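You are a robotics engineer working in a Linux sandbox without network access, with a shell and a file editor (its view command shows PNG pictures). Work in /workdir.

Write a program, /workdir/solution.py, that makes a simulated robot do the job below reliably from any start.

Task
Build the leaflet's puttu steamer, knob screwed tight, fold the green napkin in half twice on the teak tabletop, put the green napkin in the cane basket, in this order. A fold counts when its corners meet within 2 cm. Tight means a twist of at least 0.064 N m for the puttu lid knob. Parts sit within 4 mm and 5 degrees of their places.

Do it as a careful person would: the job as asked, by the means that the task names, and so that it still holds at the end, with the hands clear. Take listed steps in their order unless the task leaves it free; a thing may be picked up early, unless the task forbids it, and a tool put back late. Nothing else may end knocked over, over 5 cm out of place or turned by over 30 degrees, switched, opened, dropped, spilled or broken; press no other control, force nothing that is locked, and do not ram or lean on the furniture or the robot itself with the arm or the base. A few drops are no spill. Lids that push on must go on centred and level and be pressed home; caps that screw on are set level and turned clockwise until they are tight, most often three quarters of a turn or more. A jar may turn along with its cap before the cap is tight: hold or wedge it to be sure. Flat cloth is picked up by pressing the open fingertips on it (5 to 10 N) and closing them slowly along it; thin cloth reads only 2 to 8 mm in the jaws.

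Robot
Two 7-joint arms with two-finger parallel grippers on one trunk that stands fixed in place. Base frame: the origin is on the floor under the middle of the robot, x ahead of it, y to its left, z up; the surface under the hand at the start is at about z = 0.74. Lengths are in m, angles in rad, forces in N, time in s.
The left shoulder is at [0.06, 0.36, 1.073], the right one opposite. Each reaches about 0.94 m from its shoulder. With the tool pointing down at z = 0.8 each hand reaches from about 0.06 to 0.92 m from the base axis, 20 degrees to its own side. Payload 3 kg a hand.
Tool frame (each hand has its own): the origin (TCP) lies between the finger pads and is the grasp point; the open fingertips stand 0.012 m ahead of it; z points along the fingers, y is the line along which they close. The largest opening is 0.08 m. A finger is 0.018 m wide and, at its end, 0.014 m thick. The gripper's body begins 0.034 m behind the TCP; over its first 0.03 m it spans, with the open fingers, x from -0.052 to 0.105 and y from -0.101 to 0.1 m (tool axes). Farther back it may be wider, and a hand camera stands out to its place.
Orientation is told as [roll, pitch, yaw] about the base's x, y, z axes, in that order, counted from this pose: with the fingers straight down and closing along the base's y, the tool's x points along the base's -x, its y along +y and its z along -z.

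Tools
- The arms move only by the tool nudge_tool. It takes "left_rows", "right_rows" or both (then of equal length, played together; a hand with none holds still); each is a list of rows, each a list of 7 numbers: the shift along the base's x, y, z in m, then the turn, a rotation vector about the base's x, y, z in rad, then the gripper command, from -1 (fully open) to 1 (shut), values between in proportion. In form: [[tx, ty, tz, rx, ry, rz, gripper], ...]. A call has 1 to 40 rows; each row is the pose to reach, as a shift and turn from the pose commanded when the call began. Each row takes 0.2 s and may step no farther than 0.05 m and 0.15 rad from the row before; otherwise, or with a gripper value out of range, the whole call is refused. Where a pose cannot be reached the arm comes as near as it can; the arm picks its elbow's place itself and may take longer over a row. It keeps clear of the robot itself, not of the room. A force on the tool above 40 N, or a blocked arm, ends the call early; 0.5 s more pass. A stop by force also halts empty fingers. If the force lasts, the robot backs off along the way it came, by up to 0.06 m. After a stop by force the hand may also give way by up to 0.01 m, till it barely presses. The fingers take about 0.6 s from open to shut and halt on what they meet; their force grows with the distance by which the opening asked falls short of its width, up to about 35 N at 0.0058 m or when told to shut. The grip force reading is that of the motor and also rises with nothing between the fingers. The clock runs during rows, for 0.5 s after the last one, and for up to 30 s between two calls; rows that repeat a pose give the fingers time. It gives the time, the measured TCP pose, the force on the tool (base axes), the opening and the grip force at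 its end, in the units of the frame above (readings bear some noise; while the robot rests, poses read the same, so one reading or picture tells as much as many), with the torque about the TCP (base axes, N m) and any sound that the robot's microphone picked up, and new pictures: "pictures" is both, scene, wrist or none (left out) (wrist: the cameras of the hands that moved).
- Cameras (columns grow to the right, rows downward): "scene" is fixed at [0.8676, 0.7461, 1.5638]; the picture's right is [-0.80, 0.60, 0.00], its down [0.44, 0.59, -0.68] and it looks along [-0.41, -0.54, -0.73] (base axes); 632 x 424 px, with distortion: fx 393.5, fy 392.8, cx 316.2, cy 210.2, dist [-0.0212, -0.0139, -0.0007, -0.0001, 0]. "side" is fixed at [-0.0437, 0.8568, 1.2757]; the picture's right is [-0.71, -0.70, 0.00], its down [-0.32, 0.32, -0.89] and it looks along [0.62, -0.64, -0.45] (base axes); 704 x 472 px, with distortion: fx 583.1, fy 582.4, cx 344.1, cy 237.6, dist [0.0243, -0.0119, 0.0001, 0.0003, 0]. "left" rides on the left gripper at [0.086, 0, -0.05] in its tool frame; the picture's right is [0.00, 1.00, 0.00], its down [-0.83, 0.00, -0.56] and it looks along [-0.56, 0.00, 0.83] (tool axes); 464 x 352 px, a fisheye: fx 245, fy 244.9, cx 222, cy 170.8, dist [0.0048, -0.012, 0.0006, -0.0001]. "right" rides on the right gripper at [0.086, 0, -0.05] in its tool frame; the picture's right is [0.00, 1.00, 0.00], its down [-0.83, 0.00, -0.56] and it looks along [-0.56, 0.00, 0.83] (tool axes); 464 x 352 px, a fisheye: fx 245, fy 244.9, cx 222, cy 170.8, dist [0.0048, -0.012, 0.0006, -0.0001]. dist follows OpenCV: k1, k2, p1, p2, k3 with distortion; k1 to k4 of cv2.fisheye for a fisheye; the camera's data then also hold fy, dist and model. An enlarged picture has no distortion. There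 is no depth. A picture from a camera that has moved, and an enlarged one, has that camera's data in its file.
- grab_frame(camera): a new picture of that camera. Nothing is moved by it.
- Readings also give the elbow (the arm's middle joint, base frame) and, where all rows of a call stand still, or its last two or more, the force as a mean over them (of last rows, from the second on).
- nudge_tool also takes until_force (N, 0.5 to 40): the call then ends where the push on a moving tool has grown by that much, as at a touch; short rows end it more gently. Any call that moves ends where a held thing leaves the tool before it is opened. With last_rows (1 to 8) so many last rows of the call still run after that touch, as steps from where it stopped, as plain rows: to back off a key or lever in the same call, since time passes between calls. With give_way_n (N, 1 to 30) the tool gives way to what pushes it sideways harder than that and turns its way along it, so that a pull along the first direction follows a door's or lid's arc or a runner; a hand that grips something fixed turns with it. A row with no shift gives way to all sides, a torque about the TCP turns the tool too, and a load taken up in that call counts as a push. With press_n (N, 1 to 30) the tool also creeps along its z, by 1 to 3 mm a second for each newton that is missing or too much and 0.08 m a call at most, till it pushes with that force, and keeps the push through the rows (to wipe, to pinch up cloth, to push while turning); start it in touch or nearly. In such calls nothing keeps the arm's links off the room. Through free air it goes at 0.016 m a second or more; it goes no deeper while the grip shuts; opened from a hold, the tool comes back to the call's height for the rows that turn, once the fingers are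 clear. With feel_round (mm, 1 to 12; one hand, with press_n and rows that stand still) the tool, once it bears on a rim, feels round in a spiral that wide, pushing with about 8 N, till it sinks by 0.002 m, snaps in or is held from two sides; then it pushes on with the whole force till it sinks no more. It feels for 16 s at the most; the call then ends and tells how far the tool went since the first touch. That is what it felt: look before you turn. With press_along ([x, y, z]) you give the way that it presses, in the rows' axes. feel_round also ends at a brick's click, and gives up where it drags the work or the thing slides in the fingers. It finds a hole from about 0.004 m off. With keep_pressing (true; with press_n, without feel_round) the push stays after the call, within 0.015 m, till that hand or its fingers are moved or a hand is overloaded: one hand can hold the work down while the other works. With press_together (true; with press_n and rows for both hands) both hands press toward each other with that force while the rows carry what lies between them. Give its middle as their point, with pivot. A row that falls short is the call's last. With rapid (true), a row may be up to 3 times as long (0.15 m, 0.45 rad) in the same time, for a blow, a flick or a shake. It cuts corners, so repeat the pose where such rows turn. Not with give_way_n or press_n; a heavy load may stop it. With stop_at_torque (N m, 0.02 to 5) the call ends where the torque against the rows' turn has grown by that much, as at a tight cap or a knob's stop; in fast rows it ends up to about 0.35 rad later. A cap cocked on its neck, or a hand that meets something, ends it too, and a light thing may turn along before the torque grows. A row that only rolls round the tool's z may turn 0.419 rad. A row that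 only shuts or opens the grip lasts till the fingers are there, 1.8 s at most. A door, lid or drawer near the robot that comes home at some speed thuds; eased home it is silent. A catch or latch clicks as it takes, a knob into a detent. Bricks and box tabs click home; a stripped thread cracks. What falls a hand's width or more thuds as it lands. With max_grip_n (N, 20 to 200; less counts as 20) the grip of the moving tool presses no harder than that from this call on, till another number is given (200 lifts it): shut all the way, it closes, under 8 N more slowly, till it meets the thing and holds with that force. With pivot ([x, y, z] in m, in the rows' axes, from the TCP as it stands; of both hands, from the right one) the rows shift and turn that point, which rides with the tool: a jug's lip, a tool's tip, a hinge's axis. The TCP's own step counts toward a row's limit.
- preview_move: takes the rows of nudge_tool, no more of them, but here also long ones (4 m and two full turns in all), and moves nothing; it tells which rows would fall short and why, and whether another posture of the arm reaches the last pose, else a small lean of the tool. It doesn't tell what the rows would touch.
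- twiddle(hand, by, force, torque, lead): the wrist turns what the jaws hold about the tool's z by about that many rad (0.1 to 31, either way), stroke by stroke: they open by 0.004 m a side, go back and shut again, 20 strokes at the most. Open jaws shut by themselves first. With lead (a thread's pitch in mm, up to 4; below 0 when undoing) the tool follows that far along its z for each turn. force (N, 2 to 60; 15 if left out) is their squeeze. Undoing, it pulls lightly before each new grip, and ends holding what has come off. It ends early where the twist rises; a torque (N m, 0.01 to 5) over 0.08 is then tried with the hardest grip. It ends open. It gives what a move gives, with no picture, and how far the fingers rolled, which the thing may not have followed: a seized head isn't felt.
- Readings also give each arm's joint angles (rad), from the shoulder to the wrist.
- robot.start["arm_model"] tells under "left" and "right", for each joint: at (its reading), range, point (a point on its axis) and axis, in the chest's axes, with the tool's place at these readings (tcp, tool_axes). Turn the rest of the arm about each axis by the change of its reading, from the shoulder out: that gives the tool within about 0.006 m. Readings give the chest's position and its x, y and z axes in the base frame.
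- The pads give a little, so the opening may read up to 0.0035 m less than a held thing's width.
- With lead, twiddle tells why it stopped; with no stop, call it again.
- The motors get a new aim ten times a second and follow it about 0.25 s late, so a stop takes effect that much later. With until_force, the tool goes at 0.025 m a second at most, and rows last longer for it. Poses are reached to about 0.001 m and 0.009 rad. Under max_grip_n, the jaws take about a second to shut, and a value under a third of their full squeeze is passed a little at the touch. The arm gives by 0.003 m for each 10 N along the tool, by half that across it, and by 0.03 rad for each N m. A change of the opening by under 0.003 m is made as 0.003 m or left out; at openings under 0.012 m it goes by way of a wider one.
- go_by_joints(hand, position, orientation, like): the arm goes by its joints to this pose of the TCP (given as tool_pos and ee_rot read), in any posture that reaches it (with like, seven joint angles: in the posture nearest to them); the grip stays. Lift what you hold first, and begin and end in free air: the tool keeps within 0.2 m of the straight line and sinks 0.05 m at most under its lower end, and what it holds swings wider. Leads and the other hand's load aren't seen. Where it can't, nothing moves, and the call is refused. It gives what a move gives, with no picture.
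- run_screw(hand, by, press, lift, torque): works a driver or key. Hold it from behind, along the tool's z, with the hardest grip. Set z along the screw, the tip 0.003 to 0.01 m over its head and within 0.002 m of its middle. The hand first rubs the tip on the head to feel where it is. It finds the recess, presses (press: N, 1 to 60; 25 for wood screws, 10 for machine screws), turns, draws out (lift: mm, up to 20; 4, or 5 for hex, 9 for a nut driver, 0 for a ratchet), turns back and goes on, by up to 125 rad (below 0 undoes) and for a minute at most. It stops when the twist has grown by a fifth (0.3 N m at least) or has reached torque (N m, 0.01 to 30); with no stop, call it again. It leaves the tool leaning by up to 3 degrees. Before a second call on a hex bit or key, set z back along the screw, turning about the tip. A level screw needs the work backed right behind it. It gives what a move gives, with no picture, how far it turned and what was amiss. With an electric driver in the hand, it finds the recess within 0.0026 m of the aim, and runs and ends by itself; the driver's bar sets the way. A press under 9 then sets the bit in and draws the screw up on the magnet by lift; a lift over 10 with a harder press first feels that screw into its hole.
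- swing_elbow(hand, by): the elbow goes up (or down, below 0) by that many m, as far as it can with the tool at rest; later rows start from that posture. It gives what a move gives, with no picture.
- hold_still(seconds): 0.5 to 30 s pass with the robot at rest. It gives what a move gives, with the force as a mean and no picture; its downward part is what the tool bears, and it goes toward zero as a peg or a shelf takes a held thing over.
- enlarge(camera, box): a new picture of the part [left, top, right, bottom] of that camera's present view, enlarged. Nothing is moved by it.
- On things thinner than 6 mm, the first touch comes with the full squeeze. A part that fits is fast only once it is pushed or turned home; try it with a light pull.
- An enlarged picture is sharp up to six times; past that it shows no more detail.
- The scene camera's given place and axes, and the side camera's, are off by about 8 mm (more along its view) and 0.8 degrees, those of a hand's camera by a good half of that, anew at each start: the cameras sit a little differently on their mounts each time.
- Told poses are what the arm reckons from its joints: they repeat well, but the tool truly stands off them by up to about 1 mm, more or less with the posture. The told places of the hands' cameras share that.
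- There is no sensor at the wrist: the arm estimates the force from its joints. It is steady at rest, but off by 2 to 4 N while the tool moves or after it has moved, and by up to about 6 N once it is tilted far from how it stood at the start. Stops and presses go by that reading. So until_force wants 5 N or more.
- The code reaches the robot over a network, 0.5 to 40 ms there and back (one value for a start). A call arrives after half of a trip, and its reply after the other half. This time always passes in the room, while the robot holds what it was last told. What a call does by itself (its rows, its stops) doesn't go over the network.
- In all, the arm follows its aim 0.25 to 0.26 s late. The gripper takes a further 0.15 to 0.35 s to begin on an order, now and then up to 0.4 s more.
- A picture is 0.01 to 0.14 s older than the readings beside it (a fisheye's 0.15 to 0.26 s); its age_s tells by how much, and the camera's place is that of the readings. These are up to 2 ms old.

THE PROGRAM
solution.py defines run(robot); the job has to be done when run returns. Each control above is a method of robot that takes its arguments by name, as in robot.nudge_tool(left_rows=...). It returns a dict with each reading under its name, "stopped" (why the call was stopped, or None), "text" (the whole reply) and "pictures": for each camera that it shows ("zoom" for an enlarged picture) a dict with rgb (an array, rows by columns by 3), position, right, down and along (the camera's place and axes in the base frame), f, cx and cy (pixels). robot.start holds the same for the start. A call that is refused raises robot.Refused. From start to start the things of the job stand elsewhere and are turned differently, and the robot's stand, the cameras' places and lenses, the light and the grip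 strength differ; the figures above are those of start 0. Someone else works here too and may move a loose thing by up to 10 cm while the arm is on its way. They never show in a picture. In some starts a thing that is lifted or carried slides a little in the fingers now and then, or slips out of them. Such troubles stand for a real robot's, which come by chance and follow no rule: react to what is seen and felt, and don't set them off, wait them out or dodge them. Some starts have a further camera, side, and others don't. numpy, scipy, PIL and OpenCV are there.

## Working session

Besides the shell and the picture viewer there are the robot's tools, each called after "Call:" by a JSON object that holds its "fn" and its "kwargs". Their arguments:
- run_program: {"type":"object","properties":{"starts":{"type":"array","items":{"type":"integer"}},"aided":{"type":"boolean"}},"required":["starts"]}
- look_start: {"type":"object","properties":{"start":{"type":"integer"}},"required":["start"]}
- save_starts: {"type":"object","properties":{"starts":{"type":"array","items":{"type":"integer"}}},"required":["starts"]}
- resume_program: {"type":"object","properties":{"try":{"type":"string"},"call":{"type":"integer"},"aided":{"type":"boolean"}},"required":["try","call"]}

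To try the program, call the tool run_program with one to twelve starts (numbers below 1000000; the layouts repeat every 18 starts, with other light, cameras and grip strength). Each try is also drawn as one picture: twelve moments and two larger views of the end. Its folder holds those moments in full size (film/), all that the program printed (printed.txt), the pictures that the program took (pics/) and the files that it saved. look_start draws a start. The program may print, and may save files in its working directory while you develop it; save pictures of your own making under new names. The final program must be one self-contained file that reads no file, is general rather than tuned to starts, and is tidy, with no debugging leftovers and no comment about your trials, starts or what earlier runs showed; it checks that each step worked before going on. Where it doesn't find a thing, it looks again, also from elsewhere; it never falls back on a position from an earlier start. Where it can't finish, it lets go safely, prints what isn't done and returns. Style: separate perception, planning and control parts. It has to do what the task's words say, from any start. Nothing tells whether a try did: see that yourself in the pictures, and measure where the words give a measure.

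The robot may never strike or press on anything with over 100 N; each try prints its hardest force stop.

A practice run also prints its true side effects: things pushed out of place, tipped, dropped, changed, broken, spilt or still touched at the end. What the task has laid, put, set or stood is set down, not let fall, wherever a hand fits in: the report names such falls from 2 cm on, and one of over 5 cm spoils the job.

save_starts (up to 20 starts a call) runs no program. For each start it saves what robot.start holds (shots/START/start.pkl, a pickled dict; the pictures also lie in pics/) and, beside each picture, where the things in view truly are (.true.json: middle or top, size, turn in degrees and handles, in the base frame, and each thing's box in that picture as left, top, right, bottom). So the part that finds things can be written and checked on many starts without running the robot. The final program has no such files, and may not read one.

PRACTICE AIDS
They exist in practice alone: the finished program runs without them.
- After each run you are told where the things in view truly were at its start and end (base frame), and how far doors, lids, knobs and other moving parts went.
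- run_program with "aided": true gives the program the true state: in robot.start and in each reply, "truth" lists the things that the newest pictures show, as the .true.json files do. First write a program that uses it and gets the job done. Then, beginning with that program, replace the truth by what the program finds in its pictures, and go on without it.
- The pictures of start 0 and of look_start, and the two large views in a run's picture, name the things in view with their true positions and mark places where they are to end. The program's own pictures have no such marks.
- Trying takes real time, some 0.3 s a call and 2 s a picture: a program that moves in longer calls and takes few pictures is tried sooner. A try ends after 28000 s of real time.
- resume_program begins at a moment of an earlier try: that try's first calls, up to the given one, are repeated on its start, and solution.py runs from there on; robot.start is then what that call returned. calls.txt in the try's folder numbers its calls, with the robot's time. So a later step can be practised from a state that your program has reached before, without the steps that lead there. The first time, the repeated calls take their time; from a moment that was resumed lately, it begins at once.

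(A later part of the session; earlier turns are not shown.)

```bash
cd /workdir; cat src/40_kinematics.py src/42_clearance.py src/44_grasps.py src/60_rig.py src/62_pilot.py
```

```text
# ---------------------------------------------------------------------------
# Planning: reach
# ---------------------------------------------------------------------------

class ArmModel:
    """Forward and inverse kinematics of one arm, for many poses at once."""

    def __init__(self, model, chest):
        self.reference = np.array(model["at"])
        self.low, self.high = np.array(model["range"]).T
        self.points = chest @ np.array(model["point"])
        self.axes = unit(np.array(model["axis"]) @ chest.R.T)
        self.tool = chest @ Pose(np.array(model["tcp"]), Rotation.from_matrix(np.array(model["tool_axes"]).T).as_matrix())
        self.shoulder = self.points[0]
        self.handed = np.sign(self.axes[0, 2])

    def azimuth(self, point):
        return heading(point - self.shoulder)

    def forward(self, joints):
        """Tool places, tool axes, and the joints' points and axes for rows of joint angles."""
        count = len(joints)
        R, p = np.tile(np.eye(3), (count, 1, 1)), np.zeros((count, 3))
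        points, axes = np.empty((count, 7, 3)), np.empty((count, 7, 3))
        for j in range(7):
            points[:, j], axes[:, j] = R @ self.points[j] + p, R @ self.axes[j]
            R = R @ turn(np.outer(joints[:, j] - self.reference[j], self.axes[j]))
            p = points[:, j] - R @ self.points[j]
        return R @ self.tool.p + p, R @ self.tool.R, points, axes

    def solve(self, poses):
        """Elbow-up joint angles for the poses, and how far each keeps from the joints' ends (rad)."""
        goal_p, goal_R = np.array([q.p for q in poses]), np.array([q.R for q in poses])
        wrist = goal_p - 0.2 * goal_R[:, :, 2] - self.shoulder
        azimuth = np.arctan2(wrist[:, 1], wrist[:, 0])
        yaw = np.arctan2(-goal_R[:, 1, 0] - goal_R[:, 0, 1], goal_R[:, 1, 1] - goal_R[:, 0, 0])
        middle = (self.low + self.high) / 2
        joints = np.tile(vec(0, 0.4, 0, 2.0, 0, 0.75, 0), (len(poses), 1))
        joints[:, 0] = self.handed * azimuth
        joints[:, 6] = middle[6] + wrap(self.handed * (azimuth - yaw) - middle[6])
        for step in range(30):
            p, R, points, axes = self.forward(joints)
            error = np.c_[goal_p - p, 0.3 * turn_vector(goal_R @ R.transpose(0, 2, 1))]
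            J = np.concatenate([np.cross(axes, p[:, None] - points), 0.3 * axes], axis=2)
            J[:, 2] *= 0.0 if step < 22 else 0.5
            change = (J @ np.linalg.solve(J.transpose(0, 2, 1) @ J + 3e-4 * np.eye(6), error[..., None]))[..., 0]
            change *= np.minimum(1.0, 0.4 / np.maximum(np.abs(change).max(axis=1), 1e-9))[:, None]
            joints = np.clip(joints + change, self.low, self.high)
        room = np.minimum(joints - self.low, self.high - joints)
        room[:, 3] = np.minimum(self.high[3] - joints[:, 3], (joints[:, 3] - 0.55) / 2)
        return joints, np.where(norm(error) < 0.002, room.min(axis=1), -norm(error))

    def yaw(self, joints):
        """About how far the tool is turned round the vertical, counting whole turns."""
        return self.handed * (joints[..., 0] - joints[..., 6])


# ---------------------------------------------------------------------------
# Planning: room for the hand and the arm
# ---------------------------------------------------------------------------

ARM_BALLS = 8


def hand_boxes(opening):
    """The gripper as boxes (low corner, high corner) in the tool frame; the four of the fingers come first."""
    half = opening / 2
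    boxes = []
    for side in (-1, 1):
        boxes.append([(-0.009, side * half, -0.008), (0.009, side * (half + 0.014), FINGERTIP)])
        boxes.append([(-0.011, side * half, -0.034), (0.011, side * (half + 0.027), -0.008)])
    boxes += [[(-0.03, -0.102, -0.11), (0.03, 0.102, -0.034)], [(-0.053, -0.04, -0.11), (0.107, 0.04, -0.034)],
              [(-0.06, -0.06, -0.25), (0.06, 0.06, -0.11)]]
    return np.sort(np.array(boxes), axis=1)


def hand_clearance(poses, boxes, points, most=0.03):
    """For each pose, the least distance from the boxes to the points."""
    room = np.full(len(poses), most)
    middles, halves = boxes.mean(axis=1).astype(np.float32), (np.diff(boxes, axis=1)[:, 0] / 2).astype(np.float32)
    for i, pose in enumerate(poses):
        local = ((points - pose.p) @ pose.R).astype(np.float32)
        local = local[((local > boxes[:, 0].min(axis=0) - most) & (local < boxes[:, 1].max(axis=0) + most)).all(axis=1)]
        if len(local):
            outside = np.abs(local[:, None] - middles) - halves
            room[i] = min(most, (norm(np.maximum(outside, 0)) + np.minimum(outside.max(axis=2), 0)).min())
    return room


def arm_balls(arm, joints):
    """The arm from the elbow to the fingers as balls, the hand's last: centres for each row of joint angles, and radii."""
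    p, R, points, axes = arm.forward(joints)
    elbow, wrist, side = points[:, 3], points[:, 4], axes[:, 5]
    balls = [(wrist + share * (elbow - wrist), 0.075) for share in (0.25, 0.5, 0.75, 1.0)]
    balls += [(wrist + way * side, 0.062) for way in (-0.05, 0.05)]
    balls += [(p + R @ vec(*place), radius) for *place, radius in (
        (0, 0, -0.24, 0.055), (0, 0, -0.18, 0.055), (0, 0.035, -0.125, 0.05), (0, -0.035, -0.125, 0.05),
        (0, 0, -0.07, 0.038), (0, 0.07, -0.07, 0.038), (0, -0.07, -0.07, 0.038), (0.086, 0, -0.055, 0.026),
        (0, 0.03, -0.012, 0.022), (0, -0.03, -0.012, 0.022))]
    return np.stack([centre for centre, _ in balls], axis=1), np.array([radius for _, radius in balls])


def gap_between(first, second):
    """The least gap between two sets of balls, row by row."""
    (a, a_radii), (b, b_radii) = first, second
    return (norm(a[:, :, None] - b[:, None]) - a_radii[:, None] - b_radii).min(axis=(1, 2))


class Space:
    """Judges hand poses by their ease: 1 where there is room to spare, below 0 where the pose cannot be taken."""

    def __init__(self, arms, room, without=()):
        self.arms, self.room = arms, room
        self.points = room.obstacles(without)
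        self.tree = cKDTree(self.points)

    def parked(self, hand):
        return Pose(vec(0.4, 0.55, 1.13) if hand == "left" else vec(0.38, self.room.ends[0] + 0.18, 1.05), pointing_down())

    def hand_room(self, poses, opening, most=0.03):
        boxes = hand_boxes(opening)
        corners = np.array([corner for box in boxes[4:] for corner in itertools.product(*box.T)])
        corners = np.array([pose @ corners for pose in poses])
        to_room = np.minimum(corners[..., 2] - self.room.floor(corners), self.room.to_walls(corners) - 0.02).min(axis=1)
        return np.minimum(hand_clearance(poses, boxes, self.points, most), to_room)

    def arm_room(self, hand, joints):
        centres, radii = arm_balls(self.arms[hand], joints)
        to_things = np.minimum(self.tree.query(centres, distance_upper_bound=0.15)[0], centres[..., 2] - TABLE)
        return (np.minimum(self.room.to_walls(centres), to_things) - radii)[:, :ARM_BALLS].min(axis=1)

    def ease(self, hand, poses, opening, berth=0.012):
        """The ease of each pose, and the joint angles for it."""
        joints, margin = self.arms[hand].solve(poses)
        ease = np.minimum((margin - 0.02) / 0.15, self.arm_room(hand, joints) / 0.03).clip(None, 1)
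        open_ones = np.flatnonzero(ease > 0)
        if len(open_ones):
            room = self.hand_room([poses[i] for i in open_ones], opening, berth + 0.002)
            ease[open_ones] = np.minimum(ease[open_ones], (room - 0.002) / berth)
        return ease, joints

    def mutual_ease(self, joints, most=1):
        """The ease that the two arms leave each other, for rows of joint angles {hand: rows}."""
        return ((gap_between(*(arm_balls(self.arms[hand], joints[hand]) for hand in HANDS)) + 0.04) / 0.05).clip(None, most)

    def lone_ease(self, hand, poses, opening, berth=0.012):
        """As ease, while the other hand is parked."""
        ease, joints = self.ease(hand, poses, opening, berth)
        idle = self.arms[other(hand)].solve([self.parked(other(hand))])[0]
        return np.minimum(ease, 2 * self.mutual_ease({hand: joints, other(hand): idle}, 2) - 2), joints

    def path_ease(self, paths, opening):
        """The least ease along the paths {hand: poses}, which are to be followed without a change of posture."""
        solved = {hand: (self.ease if len(paths) == 2 else self.lone_ease)(hand, path, opening) for hand, path in paths.items()}
        joints = {hand: rows for hand, (_, rows) in solved.items()}
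        if max(np.abs(np.diff(rows, axis=0)).max() for rows in joints.values()) > 1.5:
            return -1.0
        return min([ease.min() for ease, _ in solved.values()] + ([self.mutual_ease(joints).min()] if len(paths) == 2 else []))

    def relaxed(self, hand, pose, least_lean=0.0):
        """The pose leaned so that the wrist is within easy reach and before the shelf; the higher the hand, the more it may lean."""
        shoulder = self.arms[hand].shoulder
        outward = level(pose.p - shoulder)
        wrist = shoulder + unit(outward) * np.clip(norm(outward), 0.36, 0.7 - 0.35 * max(0.0, pose.p[2] - 1.0))
        if pose.p[2] > SHELF_UNDERSIDE - 0.42:
            wrist[0] = min(wrist[0], self.room.front + SHELF_SETBACK - 0.14)
        lean = level(pose.p - wrist) / 0.22
        most = np.clip(4 * (pose.p[2] - TABLE - 0.04), least_lean, 0.55)
        return pose.nudged(np.r_[0, 0, 0, np.cross(unit(lean), UP) * min(norm(lean), most)])

    def lifted(self, hand, pose, height):
        """The pose raised to at least that height, and kept off the shoulder, where the arm could not fold enough."""
        rise = max(0.0, height - pose.p[2])
        outward = level(pose.p - 0.2 * pose.axis - self.arms[hand].shoulder)
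        return pose.shifted(UP * rise + unit(outward) * np.clip(0.33 - norm(outward), 0, rise / 2))

    def route(self, hand, start, goal, opening, load=0.0):
        """The lowest poses over start and goal between which the arm can swing by its joints; load hangs under the TCP."""
        arm, routes = self.arms[hand], []
        for height in np.arange(0.88, 1.2, 0.06) + load:
            ends = [self.lifted(hand, pose, height) for pose in (start, goal)]
            joints, margins = arm.solve(ends)
            between = np.linspace(*joints, 14)[1:-1]
            poses = [Pose(p, R) for p, R in zip(*arm.forward(between)[:2])]
            below = np.array([pose.p - UP * load for pose in poses])
            room = min(self.arm_room(hand, between).min(), self.hand_room(poses, opening, 0.05).min(), self.tree.query(below)[0].min() - load / 2)
            routes.append((min(room, 0.04) - (margins[1] < 0) - 0.5 * (margins[0] < 0), ends))
            if routes[-1][0] >= 0.04:
                break
        return max(routes, key=lambda route: route[0])[1]


# ---------------------------------------------------------------------------
# Planning: where to look from
# ---------------------------------------------------------------------------

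LOOKER = "left"
ALL_ROUND = np.arange(24) * np.pi / 12
CAMERA_MOUNT = vec(0.086, 0.0, -0.05)
CAMERA_SLANT = np.radians(34.2)


def viewpoint(point, distance, yaw, elevation, above_axis=0.2):
    """The tool pose from which the hand camera sees the point a little above its axis, clear of the fingers."""
    R = turn(UP * yaw) @ turn(vec(0, elevation - np.pi / 2 + CAMERA_SLANT - above_axis, 0)) @ FINGERS_DOWN
    sight = vec(-np.sin(CAMERA_SLANT - above_axis), 0, np.cos(CAMERA_SLANT - above_axis))
    return Pose(point - R @ (distance * sight + CAMERA_MOUNT), R)


def sight_angles(tool, points):
    """The angles (to the right, downward) at which the hand camera sees the points."""
    local = (tool.inverse() @ points - CAMERA_MOUNT) @ turn(vec(0, -CAMERA_SLANT, 0))
    off_axis = np.arctan2(norm(local[:, :2]), local[:, 2])
    return unit(local[:, 1::-1] * (1, -1)) * off_axis[:, None]


def share_in_sight(tool, points):
    right, down = sight_angles(tool, points).T
    return np.mean((np.abs(right) < 0.85) & (down > -0.67) & (down < 0.28))


def plan_look(space, joints, points, distances, elevations, yaws):
    """The easiest pose from which the looking hand sees the points; joints are its present angles."""
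    middle = (points.min(axis=0) + points.max(axis=0)) / 2
    options = list(itertools.product(enumerate(distances), enumerate(elevations), yaws))
    poses = [viewpoint(middle, distance, yaw, elevation) for (_, distance), (_, elevation), yaw in options]
    ease, angles = space.lone_ease(LOOKER, poses, FULL_OPENING, 0.025)
    ranks = np.array([first + second for (first, _), (second, _), _ in options])
    shown = np.array([share_in_sight(pose, points) for pose in poses])
    score = np.where(ease > 0, np.minimum(ease, 0.7) + 3 * shown - 0.1 * ranks - 0.03 * np.abs(angles - joints).max(axis=1), -np.inf)
    if not np.isfinite(score.max()):
        raise StepFailed(f"there is no place from which to look at {np.round(middle, 2)}")
    return poses[np.argmax(score)]


# ---------------------------------------------------------------------------
# Planning: the steamer's place and the grasps of its parts
# ---------------------------------------------------------------------------

BUILDER = LOOKER


def building_site(space):
    """A level spot for the steamer that leaves room to take each part and, later, to fold the napkin."""
    room = space.room
    x, y = (grid.ravel() for grid in np.meshgrid(room.front + np.arange(0.1, 0.36, 0.01), room.board.p[1] + np.arange(-0.04, 0.34, 0.01)))
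    spots = np.c_[x, y, np.zeros(len(x))]
    spots[:, 2] = room.floor(spots)
    reach = norm((spots - space.arms[BUILDER].shoulder)[:, :2])
    apart = cKDTree(room.obstacles([POT])[:, :2]).query(spots[:, :2])[0]
    even = room.on_board(spots, -0.058) | ~room.on_board(spots, 0.065)
    merit = np.min([(apart - 0.065) / 0.07, (reach - 0.33) / 0.08, (0.72 - reach) / 0.1, np.ones(len(spots))], axis=0)
    merit = np.where(even & room.is_open_table(spots, 0.09) & (merit > 0), merit + 3 * (y - room.board.p[1]).clip(None, 0.2) + apart, -np.inf)
    if not np.isfinite(merit.max()):
        raise StepFailed("there is no room to build the steamer")
    return spots[np.argmax(merit)]


# ---------------------------------------------------------------------------
# Control: the robot's calls
# ---------------------------------------------------------------------------

ROW_TIME = 0.2
MAX_ROWS = 40


class Rig:
    """The robot with its latest readings, moved by absolute poses."""

    def __init__(self, robot):
        self.robot = robot
        self.readings = dict(robot.start)
        chest = Pose(np.array(self.readings["chest position"]), np.array(self.readings["chest axes"]).T)
        self.arms = {hand: ArmModel(robot.start["arm_model"][hand], chest) for hand in HANDS}
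        self.opening = {hand: FULL_OPENING if self.width(hand) > 0.02 else 0.0 for hand in HANDS}

    def call(self, control, **arguments):
        try:
            reply = getattr(self.robot, control)(**arguments)
        except self.robot.Refused as refusal:
            raise StepFailed(f"{control} was refused: {refusal}") from refusal
        self.readings.update(reply)
        return reply

    def pose(self, hand):
        axes = Rotation.from_euler("xyz", self.readings[hand + "_ee_rot"]).as_matrix() @ FINGERS_DOWN
        return Pose(np.array(self.readings[hand + "_tool_pos"]), axes)

    def joints(self, hand):
        return np.array(self.readings[hand + "_joint angles"])

    def width(self, hand):
        return self.readings[hand + "_grip_width"]

    def force(self, hand):
        return np.array(self.readings[hand + "_wrist_force"])

    def wait(self, seconds):
        self.call("hold_still", seconds=seconds)

    def play(self, steps, go_on=False, **options):
        """Play {hand: [(pose, opening), ...]} and give the last reply; with go_on, a loss of what is held does not end it."""
        total, done = len(next(iter(steps.values()))), 0
        while True:
            rows = {}
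            for hand, row_goals in steps.items():
                start = self.pose(hand)
                rows[hand] = np.array([np.r_[pose.p - start.p, turn_vector(pose.R @ start.R.T), 1 - 2 * opening / FULL_OPENING]
                                       for pose, opening in row_goals[done:done + MAX_ROWS]])
                if done and norm(rows[hand][0, :3]) > 0.045:
                    return self.play({hand: [(self.pose(hand).blend(goals[done][0], 0.5), goals[done][1]), *goals[done:]]
                                      for hand, goals in steps.items()}, go_on, **options)
            turned = np.max([norm(r[:, 3:6]) for r in rows.values()], axis=0)
            count = int(np.argmax(turned > 2.8)) or len(turned)
            reply = self.call("nudge_tool", **{hand + "_rows": r[:count].tolist() for hand, r in rows.items()}, **options)
            lost = go_on and re.search(r"row (\d+).*left the tool", reply["stopped"] or "")
            done += int(lost[1]) if lost else count
            for hand, row_goals in steps.items():
                self.opening[hand] = row_goals[done - 1][1]
            if lost:
                reply["stopped"] = None
            if done == total or reply["stopped"] or "out of reach" in reply["text"]:
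                return reply

    def follow(self, paths, speed=0.2, spin=0.6, rest=0, **options):
        """Take the hands through their waypoints {hand: [pose, ...]} together."""
        steps = {hand: [] for hand in paths}
        legs = {hand: list(itertools.pairwise([self.pose(hand), *path])) for hand, path in paths.items()}
        for leg in zip(*legs.values()):
            seconds = max(max(norm(b.p - a.p) / speed, norm(turn_vector(b.R @ a.R.T)) / spin) for a, b in leg)
            count = max(1, int(np.ceil(seconds / ROW_TIME - 0.1)))
            for hand, (a, b) in zip(paths, leg):
                steps[hand] += [(a.blend(b, (i + 1) / count), self.opening[hand]) for i in range(count)]
        return self.play({hand: rows + rows[-1:] * rest for hand, rows in steps.items()}, **options)

    def glide(self, paths, within=0.003, **options):
        """As follow, but the hands have to arrive; a small miss is corrected."""
        for _ in range(3):
            reply = self.follow(paths, **options)
            paths = {hand: path[-1:] for hand, path in paths.items()}
            miss = max(max(norm(self.pose(hand).p - goal.p), 0.06 * norm(turn_vector(self.pose(hand).R @ goal.R.T)))
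                       for hand, (goal,) in paths.items())
            if reply["stopped"] or miss < within or "out of reach" in reply["text"]:
                break
        if reply["stopped"] or miss > 0.006:
            raise StepFailed(f"a hand did not get to its place ({reply['stopped'] or 'out of reach'})")

    def move(self, hand, *path, **options):
        return self.glide({hand: path}, **options)

    def swing(self, hand, pose):
        """Go to a pose in free air, by the joints where the arm has to change its posture."""
        joints, margin = (x[0] for x in self.arms[hand].solve([pose]))
        if margin < 0:
            raise StepFailed(f"the {hand} hand cannot reach {np.round(pose.p, 2)}")
        angles = Rotation.from_matrix(pose.R @ FINGERS_DOWN).as_euler("xyz")
        self.call("go_by_joints", hand=hand, position=pose.p.tolist(), orientation=angles.tolist(), like=joints.tolist())

    def jaws(self, hands, *openings, **options):
        """Take the fingers of the hands through the openings."""
        return self.play({hand: [(self.pose(hand), opening) for opening in openings] for hand in hands}, go_on=True, **options)


# ---------------------------------------------------------------------------
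# Control: moving about the room and looking
# ---------------------------------------------------------------------------

class Pilot:
    """Takes the hands from place to place and keeps the picture of the room."""

    def __init__(self, robot):
        self.rig, self.room, self.mount = Rig(robot), Room(), Mount()

    def space(self, without=()):
        return Space(self.rig.arms, self.room, without)

    def travel(self, hand, goal, without=(), load=0.0):
        """Go over everything to the goal, coming down on it from above."""
        rig = self.rig
        up, over = self.space(without).route(hand, rig.pose(hand), goal, rig.opening[hand], load)
        if norm(up.p - rig.pose(hand).p) > 0.005:
            rig.follow({hand: [up]})
        try:
            rig.swing(hand, over)
        except StepFailed:
            rig.swing(hand, self.space().parked(hand))
            rig.swing(hand, over)
        if norm(goal.p - rig.pose(hand).p) > 0.004:
            rig.move(hand, goal)

    def park(self, hand):
        place = self.space().parked(hand)
        if norm(self.rig.pose(hand).p - place.p) > 0.05:
            self.travel(hand, place)

    def picture(self, points=None, margin=0.0):
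        """A picture from the looking hand, enlarged round the points if any are given."""
        rig = self.rig
        tool, opening = rig.pose(LOOKER), rig.width(LOOKER)
        if points is None:
            return View(rig.call("grab_frame", camera=LOOKER)["pictures"][LOOKER], tool, opening, self.mount)
        lens = rig.robot.start["pictures"][LOOKER] if LOOKER in rig.robot.start["pictures"] else rig.call("grab_frame", camera=LOOKER)["pictures"][LOOKER]
        pixels = vec(lens["cx"], lens["cy"]) + lens["f"] * sight_angles(tool, points)
        border = lens["f"] * margin / norm(points.mean(axis=0) - tool @ CAMERA_MOUNT)
        box = np.array([pixels.min(axis=0) - border, pixels.max(axis=0) + border]).clip(0, lens["rgb"].shape[1::-1])
        return View(rig.call("enlarge", camera=LOOKER, box=box.astype(int).ravel().tolist())["pictures"]["zoom"], tool, opening, self.mount)

    def look(self, points, margin, distances, elevations, yaws=ALL_ROUND):
        self.park(other(LOOKER))
        self.travel(LOOKER, plan_look(self.space(), self.rig.joints(LOOKER), points, distances, elevations, yaws))
        self.rig.wait(0.5)
        return self.picture(points, margin)
```

```bash
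cd /workdir; cat src/46_lays.py src/66_cloth.py
```

```text
# ---------------------------------------------------------------------------
# Planning: hanging the napkin up and laying it down
# ---------------------------------------------------------------------------

PINCH_OPENING = 0.05
TOUCH_HEIGHT = 0.013
NARROWEST_SPAN = 0.134


@dataclass(frozen=True, eq=False)
class Hang:
    """A way to hang the napkin from one or two pinches.

    Each pinch is a level pose with y along the ridge that it raises and x toward the side that is to lead
    when the cloth is laid; of two pinches the first lies on the +y side. Span, length, width and offset (along
    y) are those of the hanging cloth; with slack above 0 the span is uncertain by so much and has to be felt out.
    """
    pinches: tuple
    span: float
    length: float
    width: float
    slack: float = 0.0
    offset: float = 0.0
    drag: float = 0.05
    lean: float = 0.0
    opening: float = PINCH_OPENING
    parting: float = PINCH_OPENING

    def reversed(self):
        """The same hang with the other face leading."""
        return replace(self, pinches=tuple(pinch @ frame(np.zeros(3), np.pi) for pinch in self.pinches[::-1]), offset=-self.offset)

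    @property
    def sides(self):
        return (1, -1) if len(self.pinches) == 2 else (0,)

    @property
    def edge(self):
        if len(self.pinches) == 1:
            return self.pinches[0]
        first, second = self.pinches
        return frame((first.p + second.p) / 2, heading(first.p - second.p) - np.pi / 2)

    @property
    def footprint(self):
        x, y = np.meshgrid(np.linspace(-self.length, 0.015, 9), np.linspace(-0.5, 0.5, 9))
        taper = 1.0 if len(self.pinches) == 2 else np.interp(-x / self.length, (0, 0.6, 1), (0.2, 1, 0.2))
        return np.c_[x.ravel(), (y * taper).ravel() * self.width + self.offset, np.zeros(x.size)]

    @property
    def descent(self):
        """The places of the held edge, in the frame where it ends, as the cloth is drawn out and down."""
        length, drag = self.length, self.drag
        return np.array([(-length - drag - 0.03, 0, length + 0.055), (-length - drag + 0.01, 0, length), (-0.55 * length - 0.7 * drag, 0, 0.72 * length),
                         (-0.2 * length - 0.4 * drag, 0, 0.36 * length), (0, 0, 0.035), (0, 0, TOUCH_HEIGHT + 0.004)])


@dataclass(frozen=True, eq=False)
class Carry:
    """A hang with its hands {hand: (pinch number, yaw)}, the frame where the held edge ends, and the turn to there."""
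    space: Space
    hang: Hang
    grips: dict
    end: Pose = None
    sweep: float = 0.0

    @property
    def picks(self):
        return {hand: self.hang.pinches[i] @ Pose(UP * TOUCH_HEIGHT, pointing_down(yaw)) for hand, (i, yaw) in self.grips.items()}

    def hands(self, edge, span):
        return {hand: self.space.relaxed(hand, edge @ Pose(vec(0, self.hang.sides[i] * span / 2, 0), pointing_down(yaw)), self.hang.lean)
                for hand, (i, yaw) in self.grips.items()}

    def hoist(self, span):
        """The hands' paths from the pinches to where the cloth hangs ready to be laid."""
        edge, top = self.hang.edge, self.end @ self.hang.descent[0]
        clear = at_height(edge.p, max(edge.p[2] + 0.1, top[2] - 0.03))
        count = int(max(abs(self.sweep) / 0.3, norm(top - clear) / 0.15)) + 1
        stops = [{hand: pick.raised(0.05) for hand, pick in self.picks.items()}, self.hands(Pose((edge.p + 2 * clear) / 3, edge.R), span)]
        stops += [self.hands(frame(clear + share * (top - clear), heading(edge.R[:, 0]) + share * self.sweep), span)
                  for share in np.linspace(0, 1, count + 1)]
        return {hand: [stop[hand] for stop in stops] for hand in self.grips}

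    def lay(self, span):
        stops = [self.hands(Pose(self.end @ place, self.end.R), span) for place in self.hang.descent]
        return {hand: [stop[hand] for stop in stops] for hand in self.grips}


def on_floor(room, point, angle):
    return frame(at_height(point, room.floor(point)), angle)


def is_even_ground(room, pinch):
    """Whether both fingertips of a pinch bear on one and the same surface."""
    tips = pinch @ np.array(list(itertools.product((-0.042, 0.042), (-0.011, 0.011), (0,))))
    return np.ptp(room.floor(tips)) == 0 and room.is_open_table(pinch.p, 0.012)


def table_lays(hang, room, on_teak):
    """Frames where the held edge may end so that the cloth lies free on the table, with a merit for each."""
    lane = room.basket.p[1] + (room.board.p[1] - room.basket.p[1]) / 2
    x, y, angles = (grid.ravel() for grid in np.meshgrid(room.front + np.arange(0.1, 0.36, 0.015), lane + np.arange(-0.15, 0.35, 0.02),
                                                         np.arange(48) * np.pi / 24))
    turns = turn(np.outer(angles, UP))
    ends = np.c_[x, y, np.full(len(x), TABLE)] + turns[:, :, 0] * hang.length / 2
    rim = hang.footprint[np.pad(np.zeros((7, 7), bool), 1, constant_values=True).ravel()]
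    covered = ends[:, None] + rim @ turns.transpose(0, 2, 1)
    free = room.is_open_table(covered, 0.008).all(axis=1) & ~room.in_basket(covered, 0.008).any(axis=1)
    for pose in room.parts.values():
        free &= norm((covered - pose.p)[..., :2]).min(axis=1) > 0.09
    ends, turns, covered = ends[free], turns[free], covered[free]
    swept = covered - turns[:, None, :, 0] * hang.drag
    merit = -3 * room.on_board(covered, 0.02).mean(axis=1) - 3 * room.in_basket(swept, 0.01).mean(axis=1)
    merit -= 0.3 * room.in_basket(covered, 0.03).any(axis=1) + 0.3 * ~room.is_open_table(covered, 0.025).all(axis=1)
    if on_teak:
        merit[room.on_board(covered, 0.012).any(axis=1)] = -np.inf
    return [(Pose(end, R), value) for end, R, value in zip(ends, turns, merit) if np.isfinite(value)]


def thinned(lays, count):
    """So many of the lays, spread over all headings, the better ones first."""
    groups = {}
    for lay in sorted(lays, key=lambda lay: -lay[1] - 0.3 * np.sin(9973 * lay[0].p.sum())):
        groups.setdefault(round(heading(lay[0].R[:, 0]), 2), []).append(lay)
    return [lay for row in itertools.zip_longest(*groups.values()) for lay in row if lay][:count]


def grip_choices(space, hang):
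    """The ways to put the hands on the pinches, with the ease of each."""
    for hands in itertools.permutations(HANDS, len(hang.pinches)):
        for yaws in itertools.product((-np.pi / 2, np.pi / 2), repeat=len(hands)):
            grips = {hand: (i, yaw) for i, (hand, yaw) in enumerate(zip(hands, yaws))}
            inward = sum(side * yaw > 0 for side, yaw in zip(hang.sides, yaws))
            picks = Carry(space, hang, grips).picks
            if len(hands) == 2 and (min(hang.span, norm(picks["left"].p - picks["right"].p)) < NARROWEST_SPAN - 0.002 + 0.07 * inward
                                    or unit(picks["left"].p - picks["right"].p)[1] < -0.3):
                continue
            ease = space.path_ease({hand: [pick, pick.raised(0.08)] for hand, pick in picks.items()}, hang.opening)
            if ease > 0:
                yield grips, ease


def plan_carry(space, hang, lays, sequel=None):
    """The best way to carry the hang to one of the lays, or None; sequel rates a lay by what is to follow it."""
    if not all(is_even_ground(space.room, pinch) for pinch in hang.pinches):
        return None
    choices = list(grip_choices(space, hang))
    lays = thinned(lays(), 260) if choices else []
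    if not lays:
        return None
    ends, merits = [end for end, _ in lays], np.array([merit for _, merit in lays])
    merits = merits + (sequel(ends) if sequel else 0)

    @functools.cache
    def judged(hand, i, yaw):
        alone = Carry(space, hang, {hand: (i, yaw)})
        (low, joints), (high, high_joints) = (space.ease(hand, [alone.hands(Pose(end @ place, end.R), hang.span)[hand] for end in ends], hang.parting)
                                              for place in (UP * TOUCH_HEIGHT, hang.descent[0]))
        return np.minimum(low, high), joints, high_joints

    ranked = []
    for grips, pick_ease in choices:
        rated = {hand: judged(hand, *grip) for hand, grip in grips.items()}
        ease = np.min([values[0] for values in rated.values()], axis=0)
        if len(grips) == 2:
            ease = np.minimum(ease, space.mutual_ease({hand: values[1] for hand, values in rated.items()}))
        hand, pick = next(iter(Carry(space, hang, grips).picks.items()))
        arm = space.arms[hand]
        rough = arm.yaw(rated[hand][2]) - arm.yaw(arm.solve([pick])[0])
        for i in np.flatnonzero((ease > 0) & np.isfinite(merits)):
            sweep = rough[i] + wrap(heading(ends[i].R[:, 0]) - heading(hang.edge.R[:, 0]) - rough[i])
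            ranked.append((merits[i] + ease[i] + pick_ease - 0.1 * abs(sweep), Carry(space, hang, grips, ends[i], sweep)))
    for _, carry in sorted(ranked, key=lambda entry: -entry[0])[:25]:
        hoist, lay = carry.hoist(hang.span), carry.lay(hang.span)
        if space.path_ease({hand: hoist[hand] + lay[hand] for hand in carry.grips}, 0.0) > 0:
            return carry
    return None


def pinch_pair_ease(space, edges, span):
    """For each edge frame, how easily two hands with their cameras outward could pinch its ends."""
    best = np.full(len(edges), -1.0)
    for sides in ((1, -1), (-1, 1)):
        usable = [i for i, edge in enumerate(edges) if sides[0] * edge.R[1, 1] > -0.1]
        if usable:
            rated = {hand: space.ease(hand, [edges[i] @ Pose(vec(0, side * span / 2, TOUCH_HEIGHT), pointing_down(-side * np.pi / 2)) for i in usable],
                                      PINCH_OPENING) for hand, side in zip(HANDS, sides)}
            ease = np.min([values[0] for values in rated.values()] + [space.mutual_ease({hand: values[1] for hand, values in rated.items()})], axis=0)
            best[usable] = np.maximum(best[usable], ease)
    return best


# ---------------------------------------------------------------------------
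# Planning: spreading the napkin
# ---------------------------------------------------------------------------

HEM_INSET, CORNER_INSET = 0.012, 0.010
SLACK = 0.04


def corner_pinch(room, tip, way):
    """The pinch across the hem that leaves the tip anticlockwise (way 1) or clockwise (-1)."""
    along = tip.edges[(1 - way) // 2]
    outward = way * np.cross(along, UP)
    return on_floor(room, tip.p + CORNER_INSET * along - HEM_INSET * outward, heading(outward))


def whole_hem_hangs(napkin, room):
    """Hangs from both ends of a hem, each with a merit."""
    for first, last in itertools.permutations(napkin.tips, 2):
        share = napkin.hem_share(first, last)
        if 0.28 < norm(last.p - first.p) < 0.375 and share > 0.45 and min(first.likeness, last.likeness) > 0.3:
            pinches = (corner_pinch(room, last, -1), corner_pinch(room, first, 1))
            span = norm(pinches[0].p - pinches[1].p)
            yield first.likeness + last.likeness + share + 3 * span - 0.5, Hang(pinches, span, NAPKIN_SIDE - 0.015, NAPKIN_SIDE, SLACK)


def part_hem_hangs(napkin, room):
    """Hangs from a corner and a second point of its hem, each with a merit."""
    for tip, way in itertools.product(napkin.tips, (1, -1)):
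        steps = napkin.hem_length(tip, way)
        if tip.likeness < 0.5 and norm(tip.p - napkin.middle) < 0.2:
            continue
        first = corner_pinch(room, tip, way)
        for back in (0, 15, 35):
            index = tip.index + way * (min(steps, 150) - back)
            outward = np.cross(napkin.tangents[(index - 6 * way) % len(napkin.outline)], UP)
            second = on_floor(room, napkin.run(index, 0) - HEM_INSET * outward, heading(outward))
            span = norm(first.p - second.p)
            width = min(span + 0.14, NAPKIN_SIDE)
            if steps > back and span > NARROWEST_SPAN:
                yield max(tip.likeness, 0.5) + 3 * span, Hang((second, first)[::way], span, NAPKIN_SIDE, width, SLACK, way * (width - span - 0.03) / 2)


def tip_hangs(napkin, room, last_held):
    """Hangs from one tip, which leave a true corner trailing, each with a merit."""
    for tip in napkin.tips:
        pinch = on_floor(room, tip.p + 0.018 * tip.inward, heading(-tip.inward))
        again = any(norm(level(tip.p - point)) < 0.08 for point in last_held)
        yield 0.3 * tip.likeness + 2.5 * norm(tip.p - napkin.middle) - 0.4 * again, Hang((pinch,), 0.0, 0.48, 0.24, drag=0.03)


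def plan_spreading(space, napkin, last_held, shunned):
    """The most promising way to spread the napkin further, with no pinch near the shunned points."""
    hangs = [*whole_hem_hangs(napkin, space.room), *part_hem_hangs(napkin, space.room), *tip_hangs(napkin, space.room, last_held)]
    hangs += [(merit - 0.15, hang.reversed()) for merit, hang in hangs]
    hangs += [(merit - 0.3, replace(hang, lean=0.25)) for merit, hang in hangs]
    for _, hang in sorted(hangs, key=lambda entry: -entry[0]):
        if any(norm(pinch.p - point) < 0.01 for pinch in hang.pinches for point in shunned):
            continue

        def sequel(ends, hang=hang):
            if len(hang.pinches) == 1:
                hems = [[end @ frame(vec(-hang.length + 0.065, side * 0.055, 0), side * np.pi / 4) for end in ends] for side in (1, -1)]
                return sum(pinch_pair_ease(space, [hem @ frame(np.zeros(3), side * np.pi / 2) for hem in row], 0.17).clip(0, 1)
                           for side, row in zip((1, -1), hems))
            return pinch_pair_ease(space, [end @ frame(vec(0.02 - hang.length, 0, 0), 0) for end in ends], hang.span).clip(0, 1)

        carry = plan_carry(space, hang, functools.partial(table_lays, hang, space.room, False), sequel)
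        if carry:
            return carry
    raise StepFailed("no part of the napkin can be taken")


# ---------------------------------------------------------------------------
# Planning: folding the napkin and stowing it
# ---------------------------------------------------------------------------

HALF = NAPKIN_SIDE / 2


def crease_hang(room, first, second, inset, width, drag=0.03):
    """The hang from both ends of the line from first to second, which is to become the leading fold."""
    across = unit(level(first - second))
    pinches = tuple(on_floor(room, end, heading(across) - np.pi / 2) for end in (first - inset * across, second + inset * across))
    return Hang(pinches, norm(pinches[0].p - pinches[1].p), HALF - 0.008, width, drag=drag, parting=0.03)


def first_feasible(space, hangs, lays, sequel, what):
    for hang in [variant for hang in hangs for variant in (hang, hang.reversed())]:
        carry = plan_carry(space, hang, functools.partial(lays, hang), sequel)
        if carry:
            return carry
    raise StepFailed(f"the hands have no room to {what}")


def plan_first_fold(space, napkin):
    middles = [napkin.middle_between(*hem) for hem in itertools.pairwise(napkin.corners[[0, 1, 2, 3, 0]])]
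    hangs = [replace(crease_hang(space.room, middles[i], middles[i + 2], 0.011, NAPKIN_SIDE), span=NAPKIN_SIDE - 0.024) for i in (0, 1)]

    def sequel(ends):
        ease = pinch_pair_ease(space, [end @ frame(vec(0.008 - HALF / 2, 0, 0), np.pi / 2) for end in ends], NARROWEST_SPAN)
        return np.where(ease > 0, 2 * ease, -np.inf)

    return first_feasible(space, hangs, lambda hang: table_lays(hang, space.room, True), sequel, "make the first fold")


def plan_second_fold(space, napkin):
    middle, (length, width) = bounding_rectangle(napkin.outline)
    corners = middle @ (np.array([(1, 1, 0), (-1, 1, 0), (-1, -1, 0), (1, -1, 0)]) * (length / 2, width / 2, 0))
    ends = [napkin.middle_between(*corners[:2]), napkin.middle_between(*corners[2:])]
    inset = min(0.018, (norm(ends[0] - ends[1]) - NARROWEST_SPAN) / 2)

    def sequel(ends):
        ease = pinch_pair_ease(space, [end @ frame(vec(-0.015, 0, 0), 0) for end in ends], NARROWEST_SPAN)
        return np.where(ease > 0, ease, -np.inf)

    hang = replace(crease_hang(space.room, *ends, inset, HALF), opening=0.056)
    return first_feasible(space, [hang], lambda hang: table_lays(hang, space.room, True), sequel, "make the second fold")


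def plan_stowing(space, napkin, fold):
    """The carry that takes the folded napkin by its last fold, which lies toward the x of that frame, into the basket."""
    local = fold.inverse() @ napkin.outline
    ends = [fold @ vec(np.percentile(local[:, 0], 88) - 0.022, side, 0) for side in np.percentile(local[:, 1], (90, 10))]
    inset = min(0.018, (norm(ends[0] - ends[1]) - NARROWEST_SPAN) / 2)
    hang = replace(crease_hang(space.room, *ends, inset, HALF, 0.01), length=HALF - 0.02)
    floor = space.room.basket.raised(BASKET_FLOOR)
    lays = [(floor @ frame(np.zeros(3), quarter * np.pi / 2 + skew) @ frame(vec(reach, side, 0), 0), -2 * abs(skew) - 10 * abs(side) + 10 * reach)
            for quarter in range(4) for skew in (-0.2, -0.1, 0, 0.1, 0.2) for side in (-0.01, 0, 0.01) for reach in (0.065, 0.075)]
    return first_feasible(space, [hang], lambda hang: lays, None, "put the napkin in the basket")


# ---------------------------------------------------------------------------
# Control: the napkin
# ---------------------------------------------------------------------------

LEAST_CLOTH, MOST_CLOTH = 0.0008, 0.005
MOST_LAYS = 14
FLAT_ENOUGH = 0.45


class Folder:
    """Spreads the napkin, folds it and puts it in the basket."""

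    def __init__(self, pilot):
        self.pilot, self.rig, self.room = pilot, pilot.rig, pilot.room

    def look(self):
        """The napkin as it lies now, sought where it was last known to be and then over the whole table."""
        for distance in (0.52, 0.58, 0.62):
            points = self.room.napkin
            self.view = self.pilot.look(points, 0.07, (distance, distance - 0.06), (1.5, 1.35, 1.2))
            try:
                napkin = Napkin(Plan(self.view, points.min(axis=0) - 0.09, points.max(axis=0) + 0.09, TABLE + 0.002), self.room.front)
                self.room.napkin = napkin.outline[::10]
                if napkin.whole:
                    return napkin
            except StepFailed:
                pass
            plan = whole_table(self.pilot.picture())
            self.room.napkin = plan.outline(napkin_patch(plan))[::10]
        raise StepFailed("the napkin cannot be seen whole")

    def approach(self, picks, opening):
        """Bring the open hands just over their pinches; two hands come in from their own sides."""
        rig, space = self.rig, self.pilot.space()
        if len(picks) == 1:
            self.pilot.park(other(*picks))
        for hand, pick in picks.items():
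            aside = vec(0, 1 if hand == "left" else -1, 0) * 0.09 * (len(picks) - 1)
            options = [space.lifted(hand, pick.shifted(aside * share), height) for share in (1, 0.5, 0) for height in (0.93, 1.0, 0.86)]
            self.pilot.travel(hand, options[np.argmax(space.ease(hand, options, FULL_OPENING)[0].clip(None, 0.5))])
        rig.opening.update({hand: opening for hand in picks})
        rig.glide({hand: [pick.raised(0.07)] for hand, pick in picks.items()})

    def pinch(self, picks, opening):
        """Press the fingertips on the cloth and close them."""
        rig = self.rig
        rig.glide({hand: [pick.raised(0.004)] for hand, pick in picks.items()}, speed=0.12)
        rig.jaws(picks, *[opening] * 4, press_n=7)
        rig.jaws(picks, *np.linspace(opening, 0.014, 5)[1:], 0.0, 0.0, press_n=7)
        for _ in range(3):
            if max(map(rig.width, picks)) > MOST_CLOTH:
                rig.jaws(picks, 0.0, 0.0)
        if not self.holding(picks):
            raise StepFailed("a pinch came up empty")

    def holding(self, hands):
        return all(self.rig.width(hand) > LEAST_CLOTH for hand in hands)

    def draw_taut(self, carry, span):
        """Part the hands till the held edge pulls; gives the span at which it is straight but not strained."""
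        widest = carry.lay(min(carry.hang.span + carry.hang.slack, NAPKIN_SIDE - 0.01))
        stopped = self.rig.follow({hand: path[:1] for hand, path in widest.items()}, speed=0.012, until_force=5)["stopped"]
        return max(span, norm(self.rig.pose("left").p - self.rig.pose("right").p) - 0.012 * bool(stopped))

    def let_go(self, hands, opening):
        """Open the fingers and lift them off."""
        rig = self.rig
        rig.jaws(hands, *np.linspace(0.014, opening, 3))
        rig.follow({hand: [rig.pose(hand).raised(0.06)] for hand in hands}, speed=0.1)
        rig.opening.update({hand: FULL_OPENING for hand in hands})
        aside = {hand: vec(0, 0.05 if hand == "left" else -0.05, 0) * (len(hands) - 1) for hand in hands}
        rig.follow({hand: [rig.pose(hand).shifted(aside[hand] + UP * 0.08)] for hand in hands})

    def put_back(self, trail, stops):
        """Take the hands back down the trail that they came by, from the nearest of its stops."""
        nearest = np.argmin([sum(norm(path[i].p - self.rig.pose(hand).p) for hand, path in trail.items()) for i in range(stops)])
        self.rig.follow({hand: path[max(0, nearest - 1)::-1] for hand, path in trail.items()}, speed=0.12, go_on=True)

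    def carry_out(self, carry):
        """Take the napkin up and lay it down as planned; if that fails, it is set down and let go."""
        rig, hang, hands = self.rig, carry.hang, list(carry.grips)
        span = hang.span - (0.015 if hang.slack else 0.0)
        hoist = carry.hoist(span)
        self.approach(carry.picks, hang.opening)
        try:
            self.pinch(carry.picks, hang.opening)
            try:
                rig.glide(hoist, speed=0.18, rest=3, go_on=True)
            except StepFailed:
                self.put_back({hand: [carry.picks[hand].raised(0.015), *path] for hand, path in hoist.items()}, len(hoist[hands[0]]) + 1)
                raise
            self.room.napkin = carry.end @ hang.footprint
            if hang.slack and self.holding(hands):
                span = self.draw_taut(carry, span)
            rig.glide(carry.lay(span), speed=0.13, go_on=True)
            if not self.holding(hands):
                raise StepFailed("the napkin slipped out of the fingers")
            if hang.parting == hang.opening:
                rig.follow({hand: [rig.pose(hand).raised(-0.005)] for hand in hands}, speed=0.02)
        finally:
            self.let_go(hands, hang.parting)

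    def spread(self):
        """Hang the napkin up and lay it out till it lies flat; gives it as it lies then."""
        last_held, shunned = [], []
        for lay in range(MOST_LAYS):
            napkin = self.look()
            if napkin.flatness > FLAT_ENOUGH:
                return napkin
            carry = plan_spreading(self.pilot.space(), napkin, last_held, shunned)
            try:
                self.carry_out(carry)
                last_held, shunned = [self.rig.pose(hand).p for hand in carry.grips], []
            except StepFailed as trouble:
                print(f"Spreading the napkin: {trouble}.")
                shunned += [pinch.p for pinch in carry.hang.pinches]
        raise StepFailed("the napkin could not be spread flat")
```

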